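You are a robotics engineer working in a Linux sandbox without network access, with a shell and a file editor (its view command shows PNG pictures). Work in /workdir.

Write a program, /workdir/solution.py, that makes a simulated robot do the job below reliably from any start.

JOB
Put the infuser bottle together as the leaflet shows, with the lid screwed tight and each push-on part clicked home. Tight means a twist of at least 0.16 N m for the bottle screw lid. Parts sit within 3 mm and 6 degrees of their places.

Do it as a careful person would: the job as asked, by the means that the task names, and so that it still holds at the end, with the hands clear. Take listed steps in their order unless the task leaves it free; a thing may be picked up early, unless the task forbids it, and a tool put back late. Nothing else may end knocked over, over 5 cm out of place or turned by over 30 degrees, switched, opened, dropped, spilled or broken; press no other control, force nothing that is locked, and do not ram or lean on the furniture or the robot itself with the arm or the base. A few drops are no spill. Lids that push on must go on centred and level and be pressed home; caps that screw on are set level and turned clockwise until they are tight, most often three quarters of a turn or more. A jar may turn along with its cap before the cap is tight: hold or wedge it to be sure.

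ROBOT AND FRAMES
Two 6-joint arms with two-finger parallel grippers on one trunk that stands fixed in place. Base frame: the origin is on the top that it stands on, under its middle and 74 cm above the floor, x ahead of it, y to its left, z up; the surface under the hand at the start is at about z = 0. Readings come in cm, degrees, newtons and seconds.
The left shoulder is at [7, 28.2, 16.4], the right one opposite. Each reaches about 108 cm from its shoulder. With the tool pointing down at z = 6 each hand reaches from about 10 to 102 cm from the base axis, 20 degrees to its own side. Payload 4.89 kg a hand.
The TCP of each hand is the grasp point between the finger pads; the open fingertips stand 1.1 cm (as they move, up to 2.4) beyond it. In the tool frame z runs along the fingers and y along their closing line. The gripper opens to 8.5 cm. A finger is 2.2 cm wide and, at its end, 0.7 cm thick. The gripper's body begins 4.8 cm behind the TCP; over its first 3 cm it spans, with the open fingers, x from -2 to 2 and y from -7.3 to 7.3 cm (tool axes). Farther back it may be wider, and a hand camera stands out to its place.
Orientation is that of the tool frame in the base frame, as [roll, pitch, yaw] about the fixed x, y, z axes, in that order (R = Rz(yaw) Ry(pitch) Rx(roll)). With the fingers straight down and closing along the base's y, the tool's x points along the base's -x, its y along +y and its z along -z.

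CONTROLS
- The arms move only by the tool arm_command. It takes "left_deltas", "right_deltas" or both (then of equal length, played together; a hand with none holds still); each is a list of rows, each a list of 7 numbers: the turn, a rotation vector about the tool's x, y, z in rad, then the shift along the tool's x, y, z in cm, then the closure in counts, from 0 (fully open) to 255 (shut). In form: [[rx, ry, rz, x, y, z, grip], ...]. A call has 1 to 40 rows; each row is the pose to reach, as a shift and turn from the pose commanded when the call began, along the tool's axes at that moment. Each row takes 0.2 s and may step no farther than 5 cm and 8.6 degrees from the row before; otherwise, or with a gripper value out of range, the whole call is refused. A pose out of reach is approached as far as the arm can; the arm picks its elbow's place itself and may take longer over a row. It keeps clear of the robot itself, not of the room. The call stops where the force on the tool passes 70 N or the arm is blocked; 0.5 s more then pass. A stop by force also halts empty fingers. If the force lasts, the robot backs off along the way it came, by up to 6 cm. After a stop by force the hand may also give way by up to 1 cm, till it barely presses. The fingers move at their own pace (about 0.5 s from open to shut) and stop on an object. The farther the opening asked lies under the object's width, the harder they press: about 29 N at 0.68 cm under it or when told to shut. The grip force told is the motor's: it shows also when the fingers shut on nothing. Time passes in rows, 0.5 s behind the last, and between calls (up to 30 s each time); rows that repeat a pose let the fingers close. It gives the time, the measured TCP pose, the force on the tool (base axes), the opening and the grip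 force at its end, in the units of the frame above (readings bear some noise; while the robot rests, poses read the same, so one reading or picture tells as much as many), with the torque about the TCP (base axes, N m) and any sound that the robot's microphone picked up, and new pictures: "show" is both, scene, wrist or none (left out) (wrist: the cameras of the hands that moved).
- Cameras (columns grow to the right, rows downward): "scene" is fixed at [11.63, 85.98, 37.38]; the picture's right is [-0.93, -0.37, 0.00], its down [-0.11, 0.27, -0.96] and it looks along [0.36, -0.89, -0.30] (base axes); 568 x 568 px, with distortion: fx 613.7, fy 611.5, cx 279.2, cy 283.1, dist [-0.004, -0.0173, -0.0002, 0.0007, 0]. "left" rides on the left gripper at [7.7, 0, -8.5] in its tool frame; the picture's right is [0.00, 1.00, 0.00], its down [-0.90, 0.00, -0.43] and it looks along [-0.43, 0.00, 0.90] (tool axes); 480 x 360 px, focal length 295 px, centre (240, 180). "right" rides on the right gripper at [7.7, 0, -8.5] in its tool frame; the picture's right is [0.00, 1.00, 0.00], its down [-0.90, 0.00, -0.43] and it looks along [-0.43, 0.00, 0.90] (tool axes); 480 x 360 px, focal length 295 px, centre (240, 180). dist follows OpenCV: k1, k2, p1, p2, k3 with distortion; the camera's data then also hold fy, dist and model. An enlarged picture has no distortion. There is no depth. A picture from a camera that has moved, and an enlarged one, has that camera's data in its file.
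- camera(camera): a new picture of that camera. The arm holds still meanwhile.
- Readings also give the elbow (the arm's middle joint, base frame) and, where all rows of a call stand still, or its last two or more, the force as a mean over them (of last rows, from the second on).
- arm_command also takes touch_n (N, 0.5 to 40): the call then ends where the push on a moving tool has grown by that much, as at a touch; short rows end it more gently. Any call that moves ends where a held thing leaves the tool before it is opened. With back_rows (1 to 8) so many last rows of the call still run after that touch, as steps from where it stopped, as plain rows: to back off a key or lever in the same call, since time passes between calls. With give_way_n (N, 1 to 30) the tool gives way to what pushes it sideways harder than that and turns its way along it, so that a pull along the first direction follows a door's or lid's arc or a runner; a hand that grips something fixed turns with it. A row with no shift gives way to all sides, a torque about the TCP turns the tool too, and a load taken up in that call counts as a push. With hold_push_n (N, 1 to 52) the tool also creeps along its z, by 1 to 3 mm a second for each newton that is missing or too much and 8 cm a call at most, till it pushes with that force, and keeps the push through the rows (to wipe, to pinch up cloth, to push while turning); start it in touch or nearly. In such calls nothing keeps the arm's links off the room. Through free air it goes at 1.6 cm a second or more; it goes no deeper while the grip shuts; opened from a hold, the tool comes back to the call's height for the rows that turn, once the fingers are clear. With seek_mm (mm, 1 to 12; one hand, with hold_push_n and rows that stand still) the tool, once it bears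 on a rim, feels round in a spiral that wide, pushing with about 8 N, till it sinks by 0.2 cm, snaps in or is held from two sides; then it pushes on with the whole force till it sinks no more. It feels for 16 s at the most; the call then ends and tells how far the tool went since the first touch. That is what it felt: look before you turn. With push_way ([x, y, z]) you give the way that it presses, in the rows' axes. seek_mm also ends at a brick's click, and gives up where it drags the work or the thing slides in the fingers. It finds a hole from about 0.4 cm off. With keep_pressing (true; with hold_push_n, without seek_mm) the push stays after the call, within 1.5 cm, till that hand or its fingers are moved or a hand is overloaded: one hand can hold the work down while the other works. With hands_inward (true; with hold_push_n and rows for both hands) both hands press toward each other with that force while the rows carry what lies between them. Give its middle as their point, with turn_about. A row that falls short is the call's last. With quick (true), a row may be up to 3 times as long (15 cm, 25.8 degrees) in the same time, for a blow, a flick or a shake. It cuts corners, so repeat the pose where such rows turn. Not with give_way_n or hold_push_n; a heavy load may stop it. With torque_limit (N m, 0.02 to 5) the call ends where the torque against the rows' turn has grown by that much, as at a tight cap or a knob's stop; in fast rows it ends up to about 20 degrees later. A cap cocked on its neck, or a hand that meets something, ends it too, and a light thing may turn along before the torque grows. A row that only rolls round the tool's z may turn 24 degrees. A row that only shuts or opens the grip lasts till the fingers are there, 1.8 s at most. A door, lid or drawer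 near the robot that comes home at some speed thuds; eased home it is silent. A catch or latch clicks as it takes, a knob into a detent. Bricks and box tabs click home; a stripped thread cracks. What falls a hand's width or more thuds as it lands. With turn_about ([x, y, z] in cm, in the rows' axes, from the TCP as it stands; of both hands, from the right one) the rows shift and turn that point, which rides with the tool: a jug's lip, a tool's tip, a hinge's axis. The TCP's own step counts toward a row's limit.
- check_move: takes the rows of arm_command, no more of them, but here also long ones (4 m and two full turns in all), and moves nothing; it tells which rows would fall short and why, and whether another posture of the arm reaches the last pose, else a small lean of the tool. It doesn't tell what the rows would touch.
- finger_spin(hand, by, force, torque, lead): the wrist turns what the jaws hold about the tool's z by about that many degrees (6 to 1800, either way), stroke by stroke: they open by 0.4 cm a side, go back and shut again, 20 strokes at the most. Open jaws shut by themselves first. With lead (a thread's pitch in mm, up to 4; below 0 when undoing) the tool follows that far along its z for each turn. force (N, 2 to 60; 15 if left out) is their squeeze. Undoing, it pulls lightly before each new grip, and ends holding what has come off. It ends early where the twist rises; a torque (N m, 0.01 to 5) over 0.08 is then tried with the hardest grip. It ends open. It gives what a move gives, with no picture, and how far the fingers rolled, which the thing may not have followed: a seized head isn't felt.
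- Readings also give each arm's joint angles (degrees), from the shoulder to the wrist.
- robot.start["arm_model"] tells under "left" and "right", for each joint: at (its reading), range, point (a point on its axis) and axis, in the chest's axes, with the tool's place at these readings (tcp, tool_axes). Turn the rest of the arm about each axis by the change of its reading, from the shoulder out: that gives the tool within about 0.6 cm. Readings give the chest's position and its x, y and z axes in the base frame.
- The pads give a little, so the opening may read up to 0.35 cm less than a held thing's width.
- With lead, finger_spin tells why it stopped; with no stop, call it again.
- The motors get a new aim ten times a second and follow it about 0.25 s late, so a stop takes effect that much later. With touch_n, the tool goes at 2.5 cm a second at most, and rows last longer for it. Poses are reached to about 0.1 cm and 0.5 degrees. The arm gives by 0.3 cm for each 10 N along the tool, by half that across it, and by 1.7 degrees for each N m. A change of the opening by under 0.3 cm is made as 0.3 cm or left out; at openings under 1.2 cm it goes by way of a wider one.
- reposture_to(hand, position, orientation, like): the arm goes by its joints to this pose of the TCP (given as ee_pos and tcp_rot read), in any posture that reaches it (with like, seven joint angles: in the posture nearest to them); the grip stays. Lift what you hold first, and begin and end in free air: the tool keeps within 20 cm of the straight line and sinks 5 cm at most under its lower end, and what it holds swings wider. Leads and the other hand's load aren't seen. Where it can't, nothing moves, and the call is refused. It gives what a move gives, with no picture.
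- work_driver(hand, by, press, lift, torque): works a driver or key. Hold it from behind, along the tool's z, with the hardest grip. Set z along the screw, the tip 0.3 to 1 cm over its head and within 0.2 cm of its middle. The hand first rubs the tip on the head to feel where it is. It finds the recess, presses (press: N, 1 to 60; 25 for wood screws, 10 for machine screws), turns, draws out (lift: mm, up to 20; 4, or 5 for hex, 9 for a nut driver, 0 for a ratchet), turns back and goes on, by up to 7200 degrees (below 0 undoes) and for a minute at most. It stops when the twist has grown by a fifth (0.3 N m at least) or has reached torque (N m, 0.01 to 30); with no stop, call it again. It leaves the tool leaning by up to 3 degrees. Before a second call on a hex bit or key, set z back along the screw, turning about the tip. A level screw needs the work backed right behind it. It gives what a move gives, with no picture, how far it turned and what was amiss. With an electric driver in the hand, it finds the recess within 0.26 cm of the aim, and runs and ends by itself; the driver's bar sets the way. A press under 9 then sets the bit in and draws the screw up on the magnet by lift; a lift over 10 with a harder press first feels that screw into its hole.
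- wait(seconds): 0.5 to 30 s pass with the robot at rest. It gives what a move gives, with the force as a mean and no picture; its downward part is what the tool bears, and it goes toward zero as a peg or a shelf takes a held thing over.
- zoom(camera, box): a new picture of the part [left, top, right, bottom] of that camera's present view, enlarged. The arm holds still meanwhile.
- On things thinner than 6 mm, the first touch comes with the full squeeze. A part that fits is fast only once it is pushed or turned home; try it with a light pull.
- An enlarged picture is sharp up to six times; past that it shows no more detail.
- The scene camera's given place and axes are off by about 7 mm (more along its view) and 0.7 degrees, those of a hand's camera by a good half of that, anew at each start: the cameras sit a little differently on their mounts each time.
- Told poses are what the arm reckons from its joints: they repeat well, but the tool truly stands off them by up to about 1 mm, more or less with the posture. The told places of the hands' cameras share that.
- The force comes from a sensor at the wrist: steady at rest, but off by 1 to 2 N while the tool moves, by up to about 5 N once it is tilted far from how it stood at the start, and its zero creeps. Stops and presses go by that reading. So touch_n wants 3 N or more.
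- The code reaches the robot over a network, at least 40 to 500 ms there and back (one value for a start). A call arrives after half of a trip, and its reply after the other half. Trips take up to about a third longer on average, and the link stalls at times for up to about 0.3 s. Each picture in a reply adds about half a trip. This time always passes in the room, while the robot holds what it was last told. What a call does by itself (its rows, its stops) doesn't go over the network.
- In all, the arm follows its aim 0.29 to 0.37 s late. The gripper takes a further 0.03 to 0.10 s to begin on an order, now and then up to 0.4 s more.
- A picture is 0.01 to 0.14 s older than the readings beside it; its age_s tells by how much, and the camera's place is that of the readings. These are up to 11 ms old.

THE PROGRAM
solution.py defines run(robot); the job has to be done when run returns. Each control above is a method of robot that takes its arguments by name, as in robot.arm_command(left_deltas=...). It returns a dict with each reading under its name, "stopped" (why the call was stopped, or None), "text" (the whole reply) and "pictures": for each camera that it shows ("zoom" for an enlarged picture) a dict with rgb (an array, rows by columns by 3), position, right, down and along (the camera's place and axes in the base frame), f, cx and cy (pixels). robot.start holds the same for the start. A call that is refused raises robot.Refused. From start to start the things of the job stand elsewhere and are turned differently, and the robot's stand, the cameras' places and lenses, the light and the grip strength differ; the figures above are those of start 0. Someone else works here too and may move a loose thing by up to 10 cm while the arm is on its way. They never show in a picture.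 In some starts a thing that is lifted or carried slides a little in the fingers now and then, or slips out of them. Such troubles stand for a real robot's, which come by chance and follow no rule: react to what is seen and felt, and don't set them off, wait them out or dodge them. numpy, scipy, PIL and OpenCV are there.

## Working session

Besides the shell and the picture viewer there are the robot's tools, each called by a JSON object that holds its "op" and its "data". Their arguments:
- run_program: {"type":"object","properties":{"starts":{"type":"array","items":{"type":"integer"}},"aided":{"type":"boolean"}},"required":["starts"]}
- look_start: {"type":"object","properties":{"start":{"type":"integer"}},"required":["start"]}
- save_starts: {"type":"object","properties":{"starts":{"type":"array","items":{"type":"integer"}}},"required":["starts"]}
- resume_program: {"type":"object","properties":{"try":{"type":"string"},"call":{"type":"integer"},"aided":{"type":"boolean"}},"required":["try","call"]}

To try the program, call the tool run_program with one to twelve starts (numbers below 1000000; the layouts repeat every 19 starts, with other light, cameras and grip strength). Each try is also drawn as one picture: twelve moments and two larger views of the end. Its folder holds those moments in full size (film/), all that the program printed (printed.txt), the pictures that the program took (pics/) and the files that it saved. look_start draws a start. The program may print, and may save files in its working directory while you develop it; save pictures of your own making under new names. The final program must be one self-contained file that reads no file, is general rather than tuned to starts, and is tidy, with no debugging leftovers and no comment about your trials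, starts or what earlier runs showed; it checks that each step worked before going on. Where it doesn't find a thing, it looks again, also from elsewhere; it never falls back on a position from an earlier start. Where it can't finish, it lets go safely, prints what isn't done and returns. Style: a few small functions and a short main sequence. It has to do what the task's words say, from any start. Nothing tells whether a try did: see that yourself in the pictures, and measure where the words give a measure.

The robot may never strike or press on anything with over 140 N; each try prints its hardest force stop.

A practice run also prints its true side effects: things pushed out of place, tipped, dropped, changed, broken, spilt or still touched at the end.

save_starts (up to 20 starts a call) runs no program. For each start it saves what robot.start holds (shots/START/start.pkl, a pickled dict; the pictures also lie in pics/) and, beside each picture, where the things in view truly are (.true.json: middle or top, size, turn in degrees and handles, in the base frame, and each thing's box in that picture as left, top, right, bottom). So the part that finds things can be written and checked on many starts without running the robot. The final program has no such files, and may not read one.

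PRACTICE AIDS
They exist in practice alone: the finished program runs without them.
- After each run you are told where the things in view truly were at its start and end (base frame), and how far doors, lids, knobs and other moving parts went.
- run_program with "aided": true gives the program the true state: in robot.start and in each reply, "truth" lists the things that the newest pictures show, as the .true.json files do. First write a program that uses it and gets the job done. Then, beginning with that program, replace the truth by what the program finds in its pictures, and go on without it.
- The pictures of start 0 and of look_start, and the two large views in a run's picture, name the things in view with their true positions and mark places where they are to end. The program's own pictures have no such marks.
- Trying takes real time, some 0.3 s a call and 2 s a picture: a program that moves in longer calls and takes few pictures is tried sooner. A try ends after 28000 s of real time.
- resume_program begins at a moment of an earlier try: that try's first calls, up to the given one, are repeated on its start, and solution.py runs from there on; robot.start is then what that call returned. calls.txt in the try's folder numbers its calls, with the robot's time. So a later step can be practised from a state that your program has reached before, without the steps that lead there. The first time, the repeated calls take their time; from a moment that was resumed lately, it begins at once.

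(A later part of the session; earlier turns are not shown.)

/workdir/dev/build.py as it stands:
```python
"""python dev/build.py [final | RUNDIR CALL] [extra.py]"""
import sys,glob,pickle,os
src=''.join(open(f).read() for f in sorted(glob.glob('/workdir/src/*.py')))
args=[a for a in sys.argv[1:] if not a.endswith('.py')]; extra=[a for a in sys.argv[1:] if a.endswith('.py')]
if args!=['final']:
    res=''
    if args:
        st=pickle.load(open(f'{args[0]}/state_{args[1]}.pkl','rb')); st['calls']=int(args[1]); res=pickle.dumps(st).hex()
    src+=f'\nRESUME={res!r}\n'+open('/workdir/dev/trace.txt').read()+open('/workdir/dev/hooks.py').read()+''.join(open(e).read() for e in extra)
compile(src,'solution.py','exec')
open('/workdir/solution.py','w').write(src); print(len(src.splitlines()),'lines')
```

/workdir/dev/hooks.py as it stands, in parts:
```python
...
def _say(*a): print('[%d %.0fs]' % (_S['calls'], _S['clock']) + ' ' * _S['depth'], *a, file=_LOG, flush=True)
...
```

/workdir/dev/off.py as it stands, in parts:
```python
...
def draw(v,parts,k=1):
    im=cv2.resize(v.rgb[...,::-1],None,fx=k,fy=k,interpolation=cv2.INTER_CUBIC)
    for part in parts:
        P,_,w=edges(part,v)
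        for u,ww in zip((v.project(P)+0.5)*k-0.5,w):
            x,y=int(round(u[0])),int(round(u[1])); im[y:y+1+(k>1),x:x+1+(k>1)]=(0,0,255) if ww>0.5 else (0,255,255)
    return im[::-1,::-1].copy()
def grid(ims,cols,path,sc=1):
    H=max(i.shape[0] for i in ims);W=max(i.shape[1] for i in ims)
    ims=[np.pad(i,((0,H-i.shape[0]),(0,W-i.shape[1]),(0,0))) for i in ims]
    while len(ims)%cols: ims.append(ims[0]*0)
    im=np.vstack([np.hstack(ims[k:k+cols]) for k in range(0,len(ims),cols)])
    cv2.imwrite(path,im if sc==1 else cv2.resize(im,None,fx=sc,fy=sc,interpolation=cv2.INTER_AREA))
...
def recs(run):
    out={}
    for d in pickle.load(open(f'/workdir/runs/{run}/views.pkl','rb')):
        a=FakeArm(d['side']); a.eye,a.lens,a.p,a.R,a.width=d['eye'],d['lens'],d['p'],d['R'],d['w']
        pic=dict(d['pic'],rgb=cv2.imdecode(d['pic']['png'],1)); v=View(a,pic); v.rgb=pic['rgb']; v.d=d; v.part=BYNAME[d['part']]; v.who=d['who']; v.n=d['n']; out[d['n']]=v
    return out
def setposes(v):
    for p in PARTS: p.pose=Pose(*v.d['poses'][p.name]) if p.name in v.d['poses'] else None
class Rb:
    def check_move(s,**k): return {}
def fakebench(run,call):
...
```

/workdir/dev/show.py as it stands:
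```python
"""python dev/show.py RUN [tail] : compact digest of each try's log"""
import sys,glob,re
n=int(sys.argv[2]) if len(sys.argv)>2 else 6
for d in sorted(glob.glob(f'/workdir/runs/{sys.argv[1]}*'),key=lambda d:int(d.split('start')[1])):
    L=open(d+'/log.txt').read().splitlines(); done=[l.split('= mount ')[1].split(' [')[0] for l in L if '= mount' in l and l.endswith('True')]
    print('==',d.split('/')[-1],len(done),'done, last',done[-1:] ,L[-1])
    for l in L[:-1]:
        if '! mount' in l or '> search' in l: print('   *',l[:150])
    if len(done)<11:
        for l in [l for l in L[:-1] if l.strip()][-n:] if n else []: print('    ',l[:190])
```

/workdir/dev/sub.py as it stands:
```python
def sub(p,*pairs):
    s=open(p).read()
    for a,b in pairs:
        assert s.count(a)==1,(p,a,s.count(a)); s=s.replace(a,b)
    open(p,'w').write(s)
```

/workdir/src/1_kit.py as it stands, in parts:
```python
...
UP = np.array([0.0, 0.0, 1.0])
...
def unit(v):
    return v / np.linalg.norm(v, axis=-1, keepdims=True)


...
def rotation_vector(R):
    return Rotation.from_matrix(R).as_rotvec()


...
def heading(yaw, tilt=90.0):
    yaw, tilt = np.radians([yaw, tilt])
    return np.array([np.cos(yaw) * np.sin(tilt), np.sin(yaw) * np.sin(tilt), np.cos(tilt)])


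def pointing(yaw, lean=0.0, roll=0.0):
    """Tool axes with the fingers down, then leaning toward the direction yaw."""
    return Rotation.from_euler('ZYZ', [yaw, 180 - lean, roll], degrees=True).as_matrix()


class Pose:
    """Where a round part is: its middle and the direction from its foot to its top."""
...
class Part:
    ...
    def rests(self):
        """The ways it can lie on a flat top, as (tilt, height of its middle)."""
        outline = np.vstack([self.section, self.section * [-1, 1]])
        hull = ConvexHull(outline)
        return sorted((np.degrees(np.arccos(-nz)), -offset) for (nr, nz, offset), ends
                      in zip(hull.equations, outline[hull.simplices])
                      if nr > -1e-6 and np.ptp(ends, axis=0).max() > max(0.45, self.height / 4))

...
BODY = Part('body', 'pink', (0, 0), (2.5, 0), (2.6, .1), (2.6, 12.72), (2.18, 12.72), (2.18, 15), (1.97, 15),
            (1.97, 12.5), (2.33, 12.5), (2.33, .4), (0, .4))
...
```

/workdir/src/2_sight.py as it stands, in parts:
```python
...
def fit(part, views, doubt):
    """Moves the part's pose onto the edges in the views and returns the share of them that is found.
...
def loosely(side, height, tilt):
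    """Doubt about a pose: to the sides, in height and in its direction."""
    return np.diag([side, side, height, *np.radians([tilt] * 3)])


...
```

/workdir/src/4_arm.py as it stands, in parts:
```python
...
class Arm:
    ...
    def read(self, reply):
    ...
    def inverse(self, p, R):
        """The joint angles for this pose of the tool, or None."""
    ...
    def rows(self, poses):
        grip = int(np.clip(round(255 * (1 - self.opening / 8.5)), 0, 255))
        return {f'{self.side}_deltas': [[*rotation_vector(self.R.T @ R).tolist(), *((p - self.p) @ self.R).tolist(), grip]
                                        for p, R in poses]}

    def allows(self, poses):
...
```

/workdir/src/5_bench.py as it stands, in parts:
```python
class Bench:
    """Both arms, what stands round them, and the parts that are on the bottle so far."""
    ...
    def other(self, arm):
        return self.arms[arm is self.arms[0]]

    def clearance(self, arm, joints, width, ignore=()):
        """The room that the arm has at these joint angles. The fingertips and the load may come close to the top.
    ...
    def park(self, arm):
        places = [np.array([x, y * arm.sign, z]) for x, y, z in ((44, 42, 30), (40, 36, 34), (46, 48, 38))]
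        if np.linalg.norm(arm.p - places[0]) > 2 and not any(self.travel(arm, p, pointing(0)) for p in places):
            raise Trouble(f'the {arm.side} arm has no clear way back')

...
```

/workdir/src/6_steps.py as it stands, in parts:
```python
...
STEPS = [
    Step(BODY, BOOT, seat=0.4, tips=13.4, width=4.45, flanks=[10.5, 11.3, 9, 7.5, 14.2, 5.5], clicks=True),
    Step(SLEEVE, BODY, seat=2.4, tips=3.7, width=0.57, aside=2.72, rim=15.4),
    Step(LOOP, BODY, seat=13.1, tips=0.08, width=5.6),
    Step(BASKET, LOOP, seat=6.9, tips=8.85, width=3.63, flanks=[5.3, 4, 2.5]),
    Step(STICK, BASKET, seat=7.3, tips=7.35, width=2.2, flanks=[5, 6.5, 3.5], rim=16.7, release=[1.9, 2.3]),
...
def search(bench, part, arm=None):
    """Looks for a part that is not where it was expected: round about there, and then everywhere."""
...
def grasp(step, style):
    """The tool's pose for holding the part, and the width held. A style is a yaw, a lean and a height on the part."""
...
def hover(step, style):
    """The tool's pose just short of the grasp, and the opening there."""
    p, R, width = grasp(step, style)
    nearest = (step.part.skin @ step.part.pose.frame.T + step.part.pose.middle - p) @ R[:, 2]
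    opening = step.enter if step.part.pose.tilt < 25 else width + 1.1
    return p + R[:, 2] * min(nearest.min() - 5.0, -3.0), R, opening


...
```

```bash
cd /workdir && python dev/show.py 027 8
```

```text
== 027_start0 0 done, last [] [402 691s] END cpu 78
   * [107 172s]   > search body left
   * [402 691s] ! mount the left arm has no clear way back
     [393 671s]  > put_down body left
     [396 682s]     l {'touch_n': 4} p [33.53 21.87  5.96] tip 3.87 w 5.21 F [-2.0, 0.2, -0.2] Mz -0.21 j6 -131.4 stopped in row 22 (left hand): the force on the tool changed 
     [402 691s] = mount body [34.45 22.2   8.27] tilt 179.1 err [ 2.05 -0.   -0.13] true tilt 180 -> False
     [402 691s]  > pick body
     [402 691s]   ! plan_grasp the left arm has no clear way back
     [402 691s]  ! pick the left arm has no clear way back
     [402 691s] ! mount the left arm has no clear way back
     [402 691s] 
== 027_start2 2 done, last ['sleeve'] [326 282s] END cpu 59
   * [214 224s]   > search sleeve right
   * [326 282s] ! mount no hand can get at the carry loop
     [323 282s]    check: row 11, 12, 13, 14, 15 (row 11: joint 6  ... (row 11: joint 6 at its end (1 is at the shoulder); short by 1.2 cm and 48.0 degrees; no clear posture reaches
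     [324 282s]    check: row 11, 12, 13, 14, 15 (row 11: joint 6  ... (row 11: joint 6 at its end (1 is at the shoulder); short by 1.1 cm and 40.0 degrees; no clear posture reaches
     [325 282s]    check: row 11, 12, 13, 14, 15, 16 (row 11: join ... (row 11: joint 6 at its end (1 is at the shoulder); short by 1.2 cm and 48.0 degrees; no clear posture reaches
     [326 282s]    check: row 12, 13, 14, 15, 16, 17 (row 12: join ... (row 12: joint 6 at its end (1 is at the shoulder); short by 1.1 cm and 40.0 degrees; no clear posture reaches
     [326 282s]   ! plan_grasp no hand can get at the carry loop
     [326 282s]  ! pick no hand can get at the carry loop
     [326 282s] ! mount no hand can get at the carry loop
     [326 282s] 
== 027_start3 7 done, last ['strainer'] [486 544s] END cpu 69
   * [486 544s] ! mount no hand can get at the seal ring
     [483 544s]    check: row 14, 15 (row 14: the arm would meet t ... (row 14: the arm would meet the other arm; short by 5.7 cm and 0.0 degrees; no clear posture reaches the last 
     [484 544s]    check: row 14, 15 (row 14: the arm would meet t ... (row 14: the arm would meet the other arm; short by 5.1 cm and 0.0 degrees; no clear posture reaches the last 
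     [485 544s]    check: row 15, 16 (row 15: the arm would meet t ... (row 15: the arm would meet the other arm; short by 4.6 cm and 0.0 degrees; no clear posture reaches the last 
     [486 544s]    check: row 17, 18 (row 17: the arm would meet t ... (row 17: the arm would meet the other arm; short by 4.9 cm and 0.0 degrees; no clear posture reaches the last 
     [486 544s]   ! plan_grasp no hand can get at the seal ring
     [486 544s]  ! pick no hand can get at the seal ring
     [486 544s] ! mount no hand can get at the seal ring
     [486 544s] 
== 027_start8 8 done, last ['seal ring'] [491 613s] END cpu 70
   * [491 613s] ! mount the right arm has no clear way to the strainer
     [487 613s]   check: row 16, 17 (row 16: joint 6 at its end ( ... (row 16: joint 6 at its end (1 is at the shoulder); short by 0.5 cm and 36.0 degrees; another posture of the a
     [488 613s]   check: row 16, 17 (row 16: joint 6 at its end ( ... (row 16: joint 6 at its end (1 is at the shoulder); short by 0.5 cm and 36.0 degrees; another posture of the a
     [489 613s]   check: row 16, 17 (row 16: joint 6 at its end ( ... (row 16: joint 6 at its end (1 is at the shoulder); short by 0.3 cm and 32.0 degrees; another posture of the a
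     [490 613s]   check: row 16, 17, 18 (row 16: joint 6 at its e ... (row 16: joint 6 at its end (1 is at the shoulder); short by 0.5 cm and 36.0 degrees; another posture of the a
     [491 613s]   check: row 17, 18, 19, 20 (row 17: joint 6 at i ... (row 17: joint 6 at its end (1 is at the shoulder); short by 0.5 cm and 36.0 degrees; another posture of the a
     [491 613s]  ! carry_over the right arm has no clear way to the strainer
     [491 613s] ! mount the right arm has no clear way to the strainer
     [491 613s] 
== 027_start10 4 done, last ['basket'] [249 304s] END cpu 58
   * [249 304s] ! mount the fingers missed the ice stick
     [237 288s]   fit approach ice stick [48, 49] score 0.67 moved [-0.13 -0.    0.17] [44.65 -0.59  4.79] tilt 0.0 err [-0.05  0.01 -0.01] true tilt 0
     [237 288s]   fit approach ice stick [49] score 0.58 moved [ 0.01  0.   -0.  ] [44.66 -0.59  4.79] tilt 0.0 err [-0.04  0.01 -0.01] true tilt 0
     [237 288s]   fit approach ice stick [48, 49] score 0.67 moved [-0.01 -0.    0.  ] [44.65 -0.59  4.79] tilt 0.0 err [-0.05  0.01 -0.01] true tilt 0
     [237 288s]   fit approach ice stick [48, 49] score 0.67 moved [ 0. -0.  0.] [44.65 -0.59  4.79] tilt 0.0 err [-0.05  0.01 -0.01] true tilt 0
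     [241 293s]     l {'touch_n': 4} p [44.61 -0.58 10.64] tip 8.30 w 3.45 F [0.1, 0.2, 0.4] Mz 0.03 j6 -10.6  
     [249 304s]  ! pick the fingers missed the ice stick
     [249 304s] ! mount the fingers missed the ice stick
     [249 304s] 
== 027_start16 2 done, last ['sleeve'] [235 332s] END cpu 54
   * [235 332s] ! mount the carry loop does not go in
     [208 294s]     r {'touch_n': 4} p [ 33.68 -11.36  18.19] tip 16.18 w 5.59 F [-0.7, 0.3, 0.1] Mz 0.0 j6 -61.2 stopped in row 10 (right hand): the force on the tool change 
     [214 303s]     r {'touch_n': 4} p [ 33.6  -11.33  18.03] tip 16.02 w 5.59 F [0.3, 0.2, -0.7] Mz 0.0 j6 -61.1 stopped in row 11 (right hand): the force on the tool change 
     [221 313s]     r {'touch_n': 4} p [ 33.56 -11.61  18.1 ] tip 16.09 w 5.59 F [-0.6, 0.0, 0.6] Mz 0.01 j6 -61.4 stopped in row 8 (right hand): the force on the tool changed 
     [226 320s]     r {'touch_n': 4} p [ 33.72 -11.62  18.19] tip 16.18 w 5.59 F [-0.4, -0.1, -0.3] Mz 0.01 j6 -61.6 stopped in row 9 (right hand): the force on the tool changed 
     [233 330s]     r {'touch_n': 4} p [ 33.85 -11.56  18.26] tip 16.25 w 5.59 F [-0.2, -0.3, 0.3] Mz 0.02 j6 -61.7 stopped in row 10 (right hand): the force on the tool change 
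     [235 332s]  ! lower the carry loop does not go in
     [235 332s] ! mount the carry loop does not go in
     [235 332s] 
```

```bash
cd /workdir && echo START0; grep -v "identify\|check:" runs/027_start0/log.txt | cut -c1-170 | head -34; echo; grep -c check: runs/027_start*/log.txt; grep -h check: runs/027_start*/log.txt | sed 's/.*(row [0-9]*: //' | cut -c1-40 | sed 's/short by.*//' | sort | uniq -c; echo START16; sed -n '/pick carry loop/,$p' runs/027_start16/log.txt | cut -c1-170 | head -18
```

```text
START0
[70 86s] mount left [ 7.91  0.35 -7.96]
[70 86s] mount right [ 7.55 -0.41 -8.26]
[70 86s]  > pick body
[74 121s]   = plan_grasp body [45.48  6.71  3.3 ] tilt 86.7 err [-0.02 -0.09 -0.2 ] true tilt 90 -> right (0, 12, 5.5)
[80 128s]   fit approach body [20, 21] score 0.37 moved [-0.02 -0.24  0.13] [45.46  6.47  3.43] tilt 84.9 err [-0.04 -0.33 -0.07] true tilt 90
[80 128s]   fit approach body [21] score 0.32 moved [-0.  0.  0.] [45.45  6.47  3.43] tilt 84.9 err [-0.05 -0.33 -0.07] true tilt 90
[80 128s]   fit approach body [20, 21] score 0.37 moved [-0.   -0.01  0.02] [45.45  6.47  3.45] tilt 84.8 err [-0.05 -0.33 -0.05] true tilt 90
[82 134s]     r {'touch_n': 4} p [46.16  8.02  4.5 ] tip 2.66 w 6.33 F [-0.2, 0.6, 0.1] Mz 0.0 j6 -25.9  
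[88 142s]  > put_down body right
[91 153s]     r {'touch_n': 4} p [35.53 21.54  7.13] tip 5.04 w 5.21 F [-1.9, 3.4, 0.9] Mz 0.28 j6 41.8 stopped in row 15 (right hand): the force on the tool change 
[97 162s] = mount body [34.55 22.23  8.4 ] tilt 0.0 err [-10.95  15.43   4.9 ] true tilt 90 -> False
[97 162s]  > pick body
[101 168s]   = plan_grasp body [34.55 22.23  8.4 ] tilt 0.0 err [-10.95  15.43   4.9 ] true tilt 90 -> left (0, 0, 13.4)
[107 172s]   fit approach body [22, 23] score 0.17 moved [ 0.81 -0.42 -0.09] [35.36 21.81  8.31] tilt 0.5 err [ 0.26  0.01 -0.09] true tilt 180
[107 172s]   fit approach body [23] score 0.13 moved [-0. -0. -0.] [35.36 21.81  8.31] tilt 0.5 err [ 0.26  0.01 -0.09] true tilt 180
[107 172s]   > search body left
[115 180s]   = plan_grasp body [35.23 21.77  8.16] tilt 178.7 err [ 0.13 -0.03 -0.24] true tilt 180 -> left (150, 55, 10.5)
[121 188s]   fit approach body [26, 27] score 0.36 moved [-0.17  0.15  0.11] [35.06 21.92  8.27] tilt 179.1 err [-0.04  0.12 -0.13] true tilt 180
[121 188s]   fit approach body [27] score 0.37 moved [-0. -0. -0.] [35.05 21.92  8.27] tilt 179.1 err [-0.05  0.12 -0.13] true tilt 180
[121 188s]   fit approach body [26, 27] score 0.36 moved [-0.    0.01  0.  ] [35.05 21.92  8.27] tilt 179.1 err [-0.05  0.12 -0.13] true tilt 180
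[124 197s]     l {'touch_n': 4} p [35.93 21.5   5.96] tip 4.12 w 6.33 F [4.4, -2.8, -0.9] Mz 0.05 j6 -6.4  
[129 204s]  > put_down body left
[132 216s]     l {'touch_n': 4} p [33.69 21.81  5.98] tip 3.88 w 5.15 F [-0.1, 0.5, -1.0] Mz -0.11 j6 -113.5 stopped in row 20 (left hand): the force on the tool changed 
[138 225s] = mount body [34.49 22.26  8.28] tilt 178.9 err [-0.61  0.46 -0.12] true tilt 180 -> False
[138 225s]  > pick body
[142 234s]   = plan_grasp body [34.49 22.26  8.28] tilt 178.9 err [-0.61  0.46 -0.12] true tilt 180 -> right (150, 55, 10.5)
[148 241s]   fit approach body [28, 29] score 0.27 moved [-0.12 -0.08 -0.05] [34.37 22.19  8.24] tilt 178.1 err [-0.03 -0.01 -0.16] true tilt 180
[148 241s]   fit approach body [29] score 0.26 moved [ 0. -0. -0.] [34.37 22.18  8.24] tilt 178.1 err [-0.03 -0.02 -0.16] true tilt 180
[148 241s]   fit approach body [28, 29] score 0.27 moved [-0. -0. -0.] [34.37 22.18  8.23] tilt 178.1 err [-0.03 -0.02 -0.17] true tilt 180
[152 252s]     r {'touch_n': 4} p [35.11 21.66  5.9 ] tip 4.07 w 6.36 F [-0.7, 1.2, 0.5] Mz 0.13 j6 55.7  
[159 261s]  > put_down body right
[167 274s]     r {'touch_n': 4} p [32.2  21.42  6.  ] tip 3.91 w 5.21 F [-1.4, 6.1, -0.2] Mz -0.34 j6 168.5 stopped in row 22 (right hand): the force on the tool change 
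[173 283s] = mount body [32.49 22.29  8.26] tilt 178.1 err [-1.91  0.09 -0.14] true tilt 180 -> False
[173 283s]  > pick body

runs/027_start0/log.txt:20
runs/027_start10/log.txt:9
runs/027_start16/log.txt:0
runs/027_start2/log.txt:135
runs/027_start3/log.txt:73
runs/027_start8/log.txt:45
     64 joint 6 at its end (1 is at the shoulder
    164 the arm would meet the other arm; short 
     54 the arm would meet the robot's body; sho
START16
[145 207s]  > pick carry loop
[149 212s]   = plan_grasp carry loop [28.95 18.66  2.06] tilt 0.2 err [-0.05 -0.04  0.16] true tilt 0 -> right (90, 0, 0.08)
[155 221s]   fit approach carry loop [34, 35] score 0.44 moved [ 0.08  0.02 -0.03] [29.02 18.68  2.02] tilt 1.3 err [ 0.02 -0.02  0.12] true tilt 0
[155 221s]   fit approach carry loop [35] score 0.43 moved [-0.02  0.01 -0.  ] [29.01 18.7   2.02] tilt 1.3 err [ 0.01 -0.    0.12] true tilt 0
[155 221s]   fit approach carry loop [34, 35] score 0.44 moved [ 0.02 -0.01  0.  ] [29.03 18.68  2.02] tilt 1.2 err [ 0.03 -0.02  0.12] true tilt 0
[155 221s]   fit approach carry loop [34, 35] score 0.40 moved [ 0.01  0.01 -0.04] [29.04 18.69  1.98] tilt 0.0 err [ 0.04 -0.01  0.08] true tilt 0
[159 227s]     r {'touch_n': 4} p [29.02 18.73  3.74] tip 2.02 w 6.8 F [0.2, -0.1, -0.4] Mz 0.01 j6 -32.5  
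[166 236s]  > carry_over carry loop right
[172 241s]   fit locate_bottle body [36, 37] score 0.28 moved [ 0.09 -0.47 -0.  ] [ 33.59 -11.51   8.8 ] tilt 0.0 err [ 0.09 -0.41 -0.  ] true tilt 0
[172 241s]   fit locate_bottle body [36, 37] score 0.28 moved [-0.  0. -0.] [ 33.59 -11.51   8.79] tilt 0.0 err [ 0.09 -0.41 -0.01] true tilt 0
[173 241s]   fit check_load carry loop [38] score 0.31 moved [0.08 0.03 0.03] [ 33.58 -10.98  18.82] tilt 0.6 err [-0.05  0.02  0.02] true tilt 2
[173 241s]  > lower carry loop right
[175 246s]     r {'touch_n': 4} p [ 33.74 -11.46  18.37] tip 16.36 w 5.59 F [0.9, -0.2, 0.2] Mz 0.01 j6 -61.3 stopped in row 9 (right hand): the force on the tool changed
[180 253s]     r {'touch_n': 4} p [ 33.81 -11.51  18.34] tip 16.33 w 5.59 F [-0.3, 0.3, 0.5] Mz 0.01 j6 -61.8 stopped in row 10 (right hand): the force on the tool change
[185 260s]     r {'touch_n': 4} p [ 33.7  -11.4   18.33] tip 16.32 w 5.59 F [0.1, -0.1, -0.2] Mz 0.01 j6 -61.3 stopped in row 9 (right hand): the force on the tool change
[191 269s]     r {'touch_n': 4} p [ 33.63 -11.44  18.29] tip 16.28 w 5.59 F [0.0, -0.5, -0.3] Mz 0.01 j6 -61.3 stopped in row 11 (right hand): the force on the tool chang
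[196 277s]     r {'touch_n': 4} p [ 33.7  -11.58  18.31] tip 16.30 w 5.59 F [-0.3, -0.2, 0.4] Mz 0.02 j6 -61.5 stopped in row 10 (right hand): the force on the tool chang
[201 284s]     r {'touch_n': 4} p [ 33.79 -11.39  18.33] tip 16.32 w 5.59 F [-0.4, 0.0, 0.1] Mz 0.02 j6 -61.4 stopped in row 10 (right hand): the force on the tool change
```

```bash
cd /workdir && cat > tmp/t5.py <<'E'
exec(open('/workdir/dev/off.py').read())
ims=[]
V=recs('027_start16')
for n in (36,37):
    v=V[n]; setposes(v); BODY.pose=Pose([33.55,-11.05,8.8]); ims.append(draw(v,[BODY],2))
for c in ((33.55,-11.05),(33.59,-11.5)):
  for vs in([V[36]],[V[37]],[V[36],V[37]]):
    BODY.pose=Pose([*c,8.8]); print(fit(BODY,vs,loosely(.05,.02,0)),BODY.pose.middle)
V=recs('027_start0')
v=V[20]; setposes(v); fit(BODY,[V[20],V[21]],loosely(.4,.3,6)); ims.append(draw(v,[BODY],2)); p=BODY.pose; print(fit(BODY,[V[20],V[21]],loosely(.1,.1,1)))
BODY.pose=Pose(p.middle,-p.axis); print(fit(BODY,[V[20],V[21]],loosely(.4,.3,6)),BODY.pose.middle,BODY.pose.tilt); ims.append(draw(V[21],[BODY],2))
grid(ims,2,'tmp/a.png',0.8)
b=fakebench('027_start3',sorted(int(f.split('_')[-1][:-4]) for f in glob.glob('runs/027_start3/state_*'))[-1]); step=STEPS[7]
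for arm in b.arms:
    for st in [(y,0,.15) for y in range(0,360,45)]:
        (p,R,w),(ab,_,op)=grasp(step,st),hover(step,st); j=arm.inverse(p,R)
        print(arm.side,st,p,j,b.clearance(arm,j,op,[step.part]),b.clearance(arm,j,op,[step.part,b.other(arm)]))
print(BODY.rests())
E
python tmp/t5.py; sed -n '/pick sleeve/,/mount sleeve/p' runs/027_start2/log.txt | grep -v check: | cut -c1-170 | head -12
```

```text
0.29796882962359067 [ 33.58 -11.08   8.8 ]
0.2408358916900937 [ 33.54 -11.06   8.8 ]
0.23070633897251275 [ 33.55 -11.05   8.8 ]
0.2890792193896869 [ 33.59 -11.51   8.8 ]
0.2727615191204411 [ 33.59 -11.52   8.8 ]
0.2781042696774487 [ 33.6  -11.51   8.8 ]
0.36440291367588945
0.37436359475221964 [45.6   6.78  3.48] 91.76517954003408
left (0, 0, 0.15) [ 18.89 -22.98   4.16] [ 66.98  33.5   93.31 126.84  89.62  66.96] -2.3613999360983184 3.7027938866752668
left (45, 0, 0.15) [ 18.89 -22.98   4.16] [ 66.98  33.51  93.3  126.84  89.62 111.96] -4.727871747794258 3.2505508774104577
left (90, 0, 0.15) [ 18.89 -22.98   4.16] [ 66.98  33.51  93.29 126.84  89.62 156.95] -0.6641425823476403 2.586855373279436
left (135, 0, 0.15) [ 18.89 -22.98   4.16] [  66.97   33.5    93.3   126.84   89.62 -158.05] -0.6583734573290378 3.2191441154132288
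left (180, 0, 0.15) [ 18.89 -22.98   4.16] [  66.97   33.5    93.31  126.84   89.62 -113.05] -0.6896142134440653 3.7028899254619163
left (225, 0, 0.15) [ 18.89 -22.98   4.16] [ 66.97  33.49  93.32 126.85  89.62 -68.05] -1.340607397181914 0.543302008648344
left (270, 0, 0.15) [ 18.89 -22.98   4.16] [ 66.98  33.49  93.33 126.85  89.62 -23.04] -0.6616969804577053 0.40165395394855086
left (315, 0, 0.15) [ 18.89 -22.98   4.16] [ 66.98  33.49  93.32 126.85  89.62  21.96] -0.6675595624888064 3.215716766129527
right (0, 0, 0.15) [ 18.89 -22.98   4.16] [ 20.22 -30.89 159.47 128.2   90.06  20.24] 3.7028470091973653 3.7028470091973653
right (45, 0, 0.15) [ 18.89 -22.98   4.16] [ 20.21 -30.9  159.48 128.19  90.06 -24.76] 3.2504986268862996 3.2504986268862996
right (90, 0, 0.15) [ 18.89 -22.98   4.16] [ 20.21 -30.88 159.48 128.23  90.06 -69.77] 2.580690152220726 2.580690152220726
right (135, 0, 0.15) [ 18.89 -22.98   4.16] [  20.21  -30.88  159.48  128.21   90.06 -114.77] 3.2200601641849125 3.2200601641849125
right (180, 0, 0.15) [ 18.89 -22.98   4.16] [  20.18  -30.87  159.49  128.24   90.06 -159.8 ] 3.6911792412665787 3.6911792412665787
right (225, 0, 0.15) [ 18.89 -22.98   4.16] [ 20.2  -30.94 159.48 128.16  90.06 155.22] 0.5546181114631406 0.5546181114631406
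right (270, 0, 0.15) [ 18.89 -22.98   4.16] [ 20.23 -30.88 159.47 128.21  90.06 110.25] 0.4007046130771581 0.4007046130771581
right (315, 0, 0.15) [ 18.89 -22.98   4.16] [ 20.23 -30.89 159.47 128.2   90.06  65.25] 3.2191135518828173 3.2191135518828173
[(np.float64(0.0), np.float64(7.5)), (np.float64(90.0), np.float64(2.6)), (np.float64(180.0), np.float64(7.5))]
[204 211s]  > pick sleeve
[208 215s]   = plan_grasp sleeve [28.44 21.41  3.56] tilt 0.4 err [0.04 0.01 0.16] true tilt 0 -> right (60, 0, 3.7)
[214 224s]   fit approach sleeve [29, 30] score 0.29 moved [-0.01 -0.13 -0.17] [28.43 21.28  3.39] tilt 0.4 err [-2.77 -4.82 -0.01] true tilt 0
[214 224s]   fit approach sleeve [30] score 0.01 moved [ 0. -0.  0.] [28.43 21.28  3.39] tilt 0.4 err [-2.77 -4.82 -0.01] true tilt 0
[214 224s]   > search sleeve right
[220 232s]    = identify sleeve [31.27 26.04  3.35] tilt 1.2 err [ 0.07 -0.06 -0.05] true tilt 0 -> True
[224 238s]   = plan_grasp sleeve [31.27 26.04  3.35] tilt 1.2 err [ 0.07 -0.06 -0.05] true tilt 0 -> left (330, 0, 3.7)
[230 242s]   fit approach sleeve [33, 34] score 0.56 moved [-0.12  0.02  0.11] [31.15 26.06  3.46] tilt 0.6 err [-0.05 -0.04  0.06] true tilt 0
[230 242s]   fit approach sleeve [34] score 0.62 moved [ 0.   -0.01  0.  ] [31.16 26.05  3.46] tilt 0.6 err [-0.04 -0.05  0.06] true tilt 0
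[230 242s]   fit approach sleeve [33, 34] score 0.56 moved [ 0.    0.   -0.01] [31.16 26.06  3.45] tilt 0.6 err [-0.04 -0.04  0.05] true tilt 0
[230 242s]   fit approach sleeve [33, 34] score 0.54 moved [ 0.01 -0.02 -0.05] [31.16 26.04  3.4 ] tilt 0.0 err [-0.04 -0.06 -0.  ] true tilt 0
[234 248s]     l {'touch_n': 4} p [32.59 28.4   7.15] tip 4.71 w 1.8 F [0.2, 0.3, 0.4] Mz 0.0 j6 -29.4  
```

View /workdir/tmp/a.png

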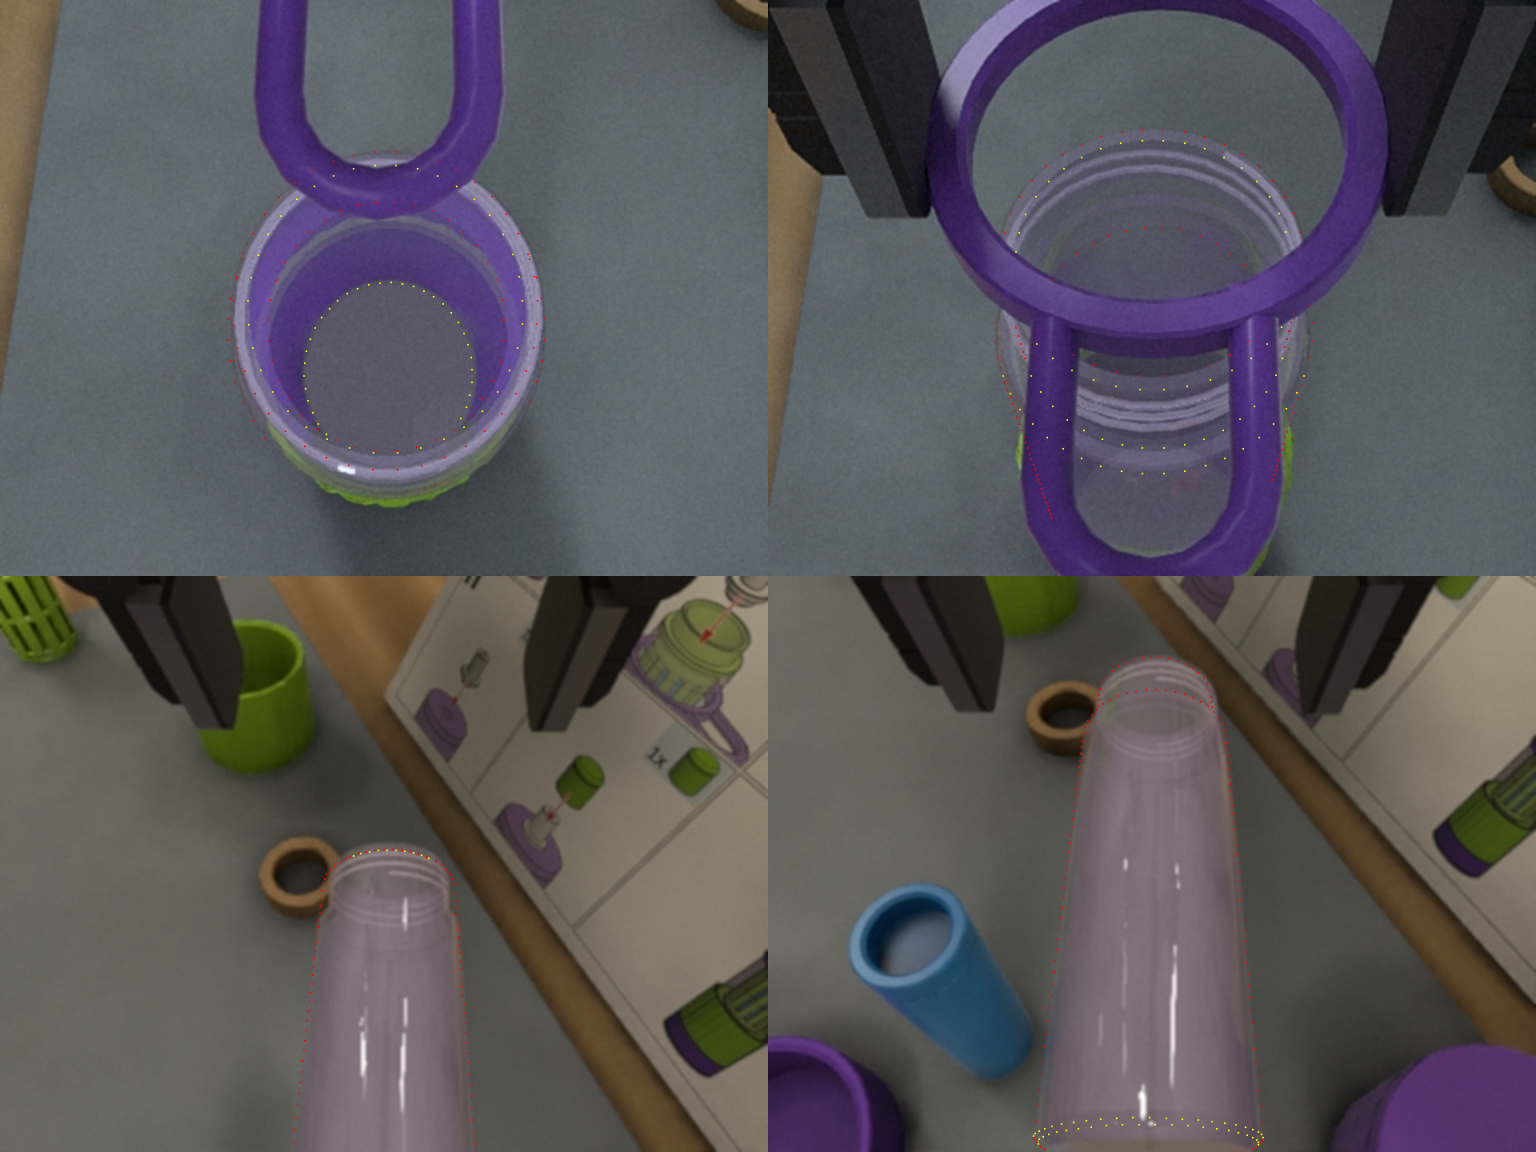

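```bash
cd /workdir && sed -n '/pick seal ring/,$p' runs/027_start3/log.txt | grep check: | sed 's/.*(row/(row/' | cut -c1-90 | head -60 | awk 'NR%4==1'; tail -3 runs/027_start3/calls.txt | cut -c1-200; sed -n '/pick ice stick/,$p' runs/027_start10/log.txt | head -3|cut -c1-200; tail -12 runs/027_start10/calls.txt | cut -c1-250
```

```text
(row 14: the arm would meet the robot's body; short by 0.6 cm and 0.0 degrees; no clear po
(row 14: the arm would meet the robot's body; short by 0.6 cm and 0.0 degrees; no clear po
(row 19: the arm would meet the robot's body; short by 0.6 cm and 0.0 degrees; no clear po
(row 14: the arm would meet the other arm; short by 5.0 cm and 0.0 degrees; no clear postu
(row 13: the arm would meet the other arm; short by 5.5 cm and 1.0 degrees; no clear postu
(row 11: the arm would meet the robot's body; short by 0.6 cm and 0.0 degrees; no clear po
(row 14: the arm would meet the other arm; short by 1.3 cm and 0.0 degrees; no clear postu
(row 16: the arm would meet the other arm; short by 5.0 cm and 0.0 degrees; no clear postu
(row 14: the arm would meet the robot's body; short by 0.6 cm and 0.0 degrees; no clear po
(row 15: the arm would meet the other arm; short by 5.9 cm and 0.0 degrees; no clear postu
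(row 17: the arm would meet the other arm; short by 5.0 cm and 0.0 degrees; no clear postu
(row 14: the arm would meet the other arm; short by 6.3 cm and 0.0 degrees; no clear postu
(row 15: the arm would meet the robot's body; short by 0.6 cm and 0.0 degrees; no clear po
(row 14: the arm would meet the other arm; short by 2.0 cm and 1.0 degrees; no clear postu
(row 17: the arm would meet the other arm; short by 1.8 cm and 0.0 degrees; no clear postu
484 561.8 s check_move
485 562.0 s check_move
486 562.2 s check_move
[229 283s]  > pick ice stick
[231 283s]   = plan_grasp ice stick [44.78 -0.59  4.62] tilt 0.8 err [ 0.08  0.01 -0.18] true tilt 0 -> left (315, 0, 7.35)
[237 288s]   fit approach ice stick [48, 49] score 0.67 moved [-0.13 -0.    0.17] [44.65 -0.59  4.79] tilt 0.0 err [-0.05  0.01 -0.01] true tilt 0
238 289.9 s arm_command
239 291.0 s arm_command
240 292.1 s arm_command
241 293.4 s arm_command
242 294.5 s arm_command
243 295.6 s arm_command
244 296.7 s arm_command
245 298.4 s arm_command
246 300.3 s arm_command
247 301.4 s arm_command
248 302.4 s arm_command
249 303.5 s arm_command
```

```bash
cd /workdir && python - <<'E'
import sys; sys.path.insert(0,'dev')
from sub import sub
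sub('src/4_arm.py',('''        return {f'{self.side}_deltas': [[*rotation_vector(self.R.T @ R).tolist(), *((p - self.p) @ self.R).tolist(), grip]
                                        for p, R in poses]}
''','''        rows, last = [], np.zeros(3)
        for p, R in poses:
            short = rotation_vector(self.R.T @ R)
            last = min(short, short - 2 * np.pi * unit(short + 1e-9), key=lambda v: np.linalg.norm(v - last))
            rows.append([*last.tolist(), *((p - self.p) @ self.R).tolist(), grip])
        return {f'{self.side}_deltas': rows}
'''))
E
cat > tmp/probe.py <<'E'

import re
def run(robot):
    b=Bench(robot); L,R=b.arms
    for a in b.arms: b.park(a)
    def probe(arm,way,tag):
        rep=robot.check_move(**arm.rows(way)); m=rep.get(arm.side+' hand would fall short')
        if not m: _say(tag,'free'); return
        k=int(re.search(r'row (\d+)',m).group(1))-1; sh=float(re.search(r'short by ([\d.]+)',m).group(1))
        p=way[k][0]-unit(way[k][0]-way[k-1][0])*sh
        _say(tag,k,p,arm.inverse(p,way[k][1]),m[m.find(':')+2:m.find(';')])
    base=np.array([6,-42,0])
    for z in(4,20):
      for az in(-30,0,30,56,75):
        for yaw in (az+180,):
            Rm=pointing(yaw if yaw<180 else yaw-360); mid=pointing((yaw if yaw<180 else yaw-360)/2)
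            probe(R,[(R.p,mid),(R.p,Rm)]+[(base+heading(az)*r+UP*z,Rm) for r in range(38,10,-1)],f'base z{z} az{az}')
    for lean in (15,30,45):
        for az in (0,30,56):
            Rm=pointing(az,-lean)
            probe(R,[(R.p,Rm)]+[(base+heading(az)*r+UP*4,Rm) for r in range(38,5,-1)],f'base lean{lean} az{az}')
    for z in(4,20,40):
      for az in(-20,0,30):
        for yaw in (170,90,0):
            Rm=pointing(yaw)
            probe(R,[(R.p,Rm)]+[(heading(az)*r+UP*z,Rm) for r in range(30,-4,-1)],f'mast z{z} az{az} yaw{yaw}')
    for y in (20,28,36,42):
        for yaw in (170,90):
            Rm=pointing(yaw)
            probe(R,[(R.p,Rm),(np.array([30,0,10]),Rm)]+[(np.array([x,y,4]),Rm) for x in range(28,4,-1)],f'other y{y} yaw{yaw}')
E
python dev/build.py tmp/probe.py
```

```text
1224 lines
```

{"op": "run_program", "data": {"starts": [10], "aided": true}}

```text
start 10: the program ran to its end; ended at 10 s after 58 calls; force stops 0; side effects: none; picture: runs/028_start10/film.png
truly, at the start (base frame, cm): grip sleeve middle [32.0, 10.9, 3.4], turned -156.0 degrees; carry loop middle [24.0, 22.2, 2.0], turned -90.0 degrees; infuser basket middle [31.8, 26.9, 5.8], turned -99.0 degrees; ice stick middle [44.7, -0.6, 4.8], turned 112.0 degrees; seal ring middle [24.0, -18.0, 2.0], turned -90.0 degrees; bottle body middle [41.0, 15.0, 8.4], turned -90.0 degrees; ice stick stopper middle [38.6, -33.2, 1.9], turned -101.0 degrees; strainer middle [32.5, -18.0, 2.6], turned -90.0 degrees; bottle screw lid middle [38.4, -1.1, 3.3], turned 70.0 degrees; drinking spout middle [18.8, -21.6, 2.3], turned 60.0 degrees; spout cap middle [31.5, -26.7, 2.1], turned 47.0 degrees; bottle leaflet middle [59.8, -6.0, 13.3], turned -90.0 degrees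; purple stock tumbler middle [63.0, -52.5, 4.5], turned 90.0 degrees; red stock tumbler middle [62.5, -61.0, 4.5], turned 90.0 degrees; bottle work board middle [32.5, -6.0, 1.1], turned -90.0 degrees; yellow stock tumbler middle [63.5, 40.5, 4.5], turned 90.0 degrees
truly, at the end (base frame, cm): grip sleeve middle [32.0, 10.9, 3.4], turned -156.0 degrees; carry loop middle [24.0, 22.2, 2.0], turned -90.0 degrees; infuser basket middle [31.8, 26.9, 5.8], turned -99.0 degrees; ice stick middle [44.7, -0.6, 4.8], turned 112.0 degrees; seal ring middle [24.0, -18.0, 2.0], turned -90.0 degrees; bottle body middle [41.0, 15.0, 8.4], turned -90.0 degrees; ice stick stopper middle [38.6, -33.2, 1.9], turned -101.0 degrees; strainer middle [32.5, -18.0, 2.6], turned -90.0 degrees; bottle screw lid middle [38.4, -1.1, 3.3], turned 70.0 degrees; drinking spout middle [18.8, -21.6, 2.3], turned 60.0 degrees; spout cap middle [31.5, -26.7, 2.1], turned 47.0 degrees; blue stock tumbler middle [53.5, 47.5, 4.5], turned 90.0 degrees; green stock tumbler middle [62.0, 49.0, 4.5], turned 90.0 degrees; yellow stock tumbler middle [63.5, 40.5, 4.5], turned 90.0 degrees; purple stock tumbler middle [63.0, -52.5, 4.5], turned 90.0 degrees; red stock tumbler middle [62.5, -61.0, 4.5], turned 90.0 degrees
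```

```bash
cd /workdir && cut -c7-150 runs/028_start10/log.txt | sed 's/the arm would meet//; s/  */ /g'
```

```text
 base z4 az-30 2 [ 43.12 -45.32 25.45] None joint 6 at its end (1 is at the shoulder)
 base z4 az0 17 [ 29.9 -42. 4. ] [-34.1 -27.47 158.85 131.4 90. 145.91] the robot's body
 base z4 az30 17 [ 26.7 -30.05 4. ] [ -4.18 -27.64 158.88 131.26 90. 145.82] the robot's body
 base z4 az56 17 [ 19.36 -22.19 4. ] [ 21.9 -27.51 158.87 131.37 90. 145.9 ] the robot's body
 base z4 az75 17 [ 12.19 -18.91 4. ] [ 40.9 -27.5 158.86 131.37 90. 145.91] the robot's body
 base z20 az-30 2 [ 43.19 -45.07 28.38] None joint 6 at its end (1 is at the shoulder)
 base z20 az0 22 [ 24.4 -42. 20. ] [-46.73 -58.37 140.29 81.93 90. 133.27] the robot's body
 base z20 az30 22 [ 21.93 -32.8 20. ] [-16.74 -58.38 140.29 81.92 90. 133.26] the robot's body
 base z20 az56 22 [ 16.35 -26.66 20. ] [ 9.59 -58.09 140.27 82.19 90. 133.59] the robot's body
 base z20 az75 22 [ 10.79 -24.13 20. ] None the robot's body
 base lean15 az0 24 [ 22.1 -42. 4. ] [-36.84 -35.33 158.78 111.36 98.93 -35.89] the robot's body
 base lean15 az30 24 [ 20.03 -33.9 4. ] [ -6.66 -34.97 158.68 111.59 98.89 -35.71] the robot's body
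 base lean15 az56 24 [ 15.06 -28.57 4. ] [ 19.34 -34.98 158.68 111.58 98.89 -35.7 ] the robot's body
 base lean30 az0 27 [ 18.5 -42. 4. ] [-33.03 -25.2 155.87 104.85 105.82 -29.38] the robot's body
 base lean30 az30 27 [ 16.83 -35.75 4. ] [ -3.04 -25.22 155.88 104.84 105.82 -29.38] the robot's body
 base lean30 az56 27 [ 12.99 -31.64 4. ] [ 22.97 -25.23 155.88 104.84 105.82 -29.38] the robot's body
 base lean45 az0 29 [ 16.5 -42. 4. ] [-29.02 -10.95 151.9 99.78 110.07 -21.42] the robot's body
 base lean45 az30 29 [ 15.61 -36.45 4. ] [ 1.62 -9.78 151.03 99.92 109.65 -20.9 ] the robot's body
 base lean45 az56 30 [ 11.54 -33.79 4. ] [ 26.24 -12.23 152.79 99.61 110.55 -22.01] the robot's body
 mast z4 az-20 yaw170 0 [ 43.88 -41.86 29.92] [-20.51 -18.77 112.45 93.69 90. 169.49] joint 6 at its end (1 is at the shoulder)
 mast z4 az-20 yaw90 21 [10.24 -3.73 4. ] [ 63.3 2.27 139.22 141.5 90. -26.69] the robot's body
 mast z4 az-20 yaw0 23 [ 8.65 -3.15 4. ] [ 65.99 2.87 138.58 141.46 90. 65.99] the robot's body
 mast z4 az0 yaw170 0 [ 43.88 -41.87 29.92] [-20.52 -18.77 112.45 93.69 90. 169.49] joint 6 at its end (1 is at the shoulder)
 mast z4 az0 yaw90 21 [11.1 0. 4. ] [ 64.61 7.22 133.57 140.8 90. -25.39] the robot's body
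 mast z4 az0 yaw0 21 [10.6 0. 4. ] [ 65.27 7.15 133.65 140.82 90. 65.27] the robot's body
 mast z4 az30 yaw170 0 [ 43.88 -41.87 29.92] [-20.52 -18.77 112.46 93.7 90. 169.49] joint 6 at its end (1 is at the shoulder)
 mast z4 az30 yaw90 22 [8.83 5.1 4. ] [ 70.08 13.02 126.1 139.14 90. -19.91] the robot's body
 mast z4 az30 yaw0 24 [6.58 3.8 4. ] [ 72.27 11.41 128.25 139.67 90. 72.27] the robot's body
 mast z20 az-20 yaw170 0 [ 43.87 -41.86 29.97] [-20.5 -18.78 112.4 93.62 90. 169.5 ] joint 6 at its end (1 is at the shoulder)
 mast z20 az-20 yaw90 26 [ 5.83 -2.12 20. ] None the robot's body
 mast z20 az-20 yaw0 25 [ 6.48 -2.36 20. ] None the robot's body
 mast z20 az0 yaw170 0 [ 43.87 -41.86 29.97] [-20.51 -18.79 112.4 93.62 90. 169.5 ] joint 6 at its end (1 is at the shoulder)
 mast z20 az0 yaw90 26 [ 6.1 0. 20. ] None the robot's body
 mast z20 az0 yaw0 25 [ 6.9 0. 20. ] None the robot's body
 mast z20 az30 yaw170 0 [ 43.87 -41.86 29.97] [-20.51 -18.79 112.4 93.62 90. 169.49] joint 6 at its end (1 is at the shoulder)
 mast z20 az30 yaw90 26 [ 5.2 3. 20. ] None the robot's body
 mast z20 az30 yaw0 26 [ 5.46 3.15 20. ] None the robot's body
 mast z40 az-20 yaw170 0 [ 43.87 -41.86 30.03] [-20.5 -18.79 112.31 93.53 90. 169.5 ] joint 6 at its end (1 is at the shoulder)
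 mast z40 az-20 yaw90 30 [ 1.32 -0.48 40. ] [ -64.85 -77.16 65.19 -11.96 90. -154.85] the robot's body
 mast z40 az-20 yaw0 30 [ 1.97 -0.72 40. ] [-65.57 -77.25 65.78 -11.46 90. -65.56] the robot's body
 mast z40 az0 yaw170 0 [ 43.87 -41.86 30.03] [-20.51 -18.79 112.31 93.53 90. 169.5 ] joint 6 at its end (1 is at the shoulder)
 mast z40 az0 yaw90 30 [ 1.4 0. 40. ] [ -65.26 -77.01 64.27 -12.73 90. -155.25] the robot's body
 mast z40 az0 yaw0 30 [ 2. 0. 40.] [-66.03 -77.02 64.37 -12.64 90. -66.02] the robot's body
 mast z40 az30 yaw170 0 [ 43.87 -41.86 30.03] [-20.51 -18.8 112.31 93.53 90. 169.49] joint 6 at its end (1 is at the shoulder)
 mast z40 az30 yaw90 30 [ 1.3 0.75 40. ] [ -65.57 -76.75 62.77 -13.97 90. -155.57] the robot's body
 mast z40 az30 yaw0 29 [ 2.08 1.2 40. ] [-66.8 -76.58 61.93 -14.64 90. -66.8 ] the robot's body
 other y20 yaw170 0 [ 43.92 -41.83 29.93] [-20.44 -18.71 112.4 93.7 90. 169.57] joint 6 at its end (1 is at the shoulder)
 other y20 yaw90 11 [20.1 20. 4. ] [ 65.02 30.75 98.36 129.12 90. -24.98] the other arm
 other y28 yaw170 0 [ 43.93 -41.82 29.94] [-20.42 -18.7 112.39 93.7 90. 169.58] joint 6 at its end (1 is at the shoulder)
 other y28 yaw90 5 [25.9 28. 4. ] [ 63.52 41.1 79.99 121.1 90. -26.47] the other arm
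 other y36 yaw170 0 [ 43.93 -41.82 29.94] [-20.41 -18.69 112.37 93.69 90. 169.59] joint 6 at its end (1 is at the shoulder)
 other y36 yaw90 7 [23.8 36. 4. ] [ 67.5 50.43 62.5 112.94 90. -22.49] the other arm
 other y42 yaw170 0 [ 43.94 -41.82 29.95] [-20.41 -18.68 112.36 93.69 90. 169.6 ] joint 6 at its end (1 is at the shoulder)
 other y42 yaw90 7 [23.5 42. 4. ] [ 69.25 59.79 44.36 104.16 90. -20.75] the other arm
```

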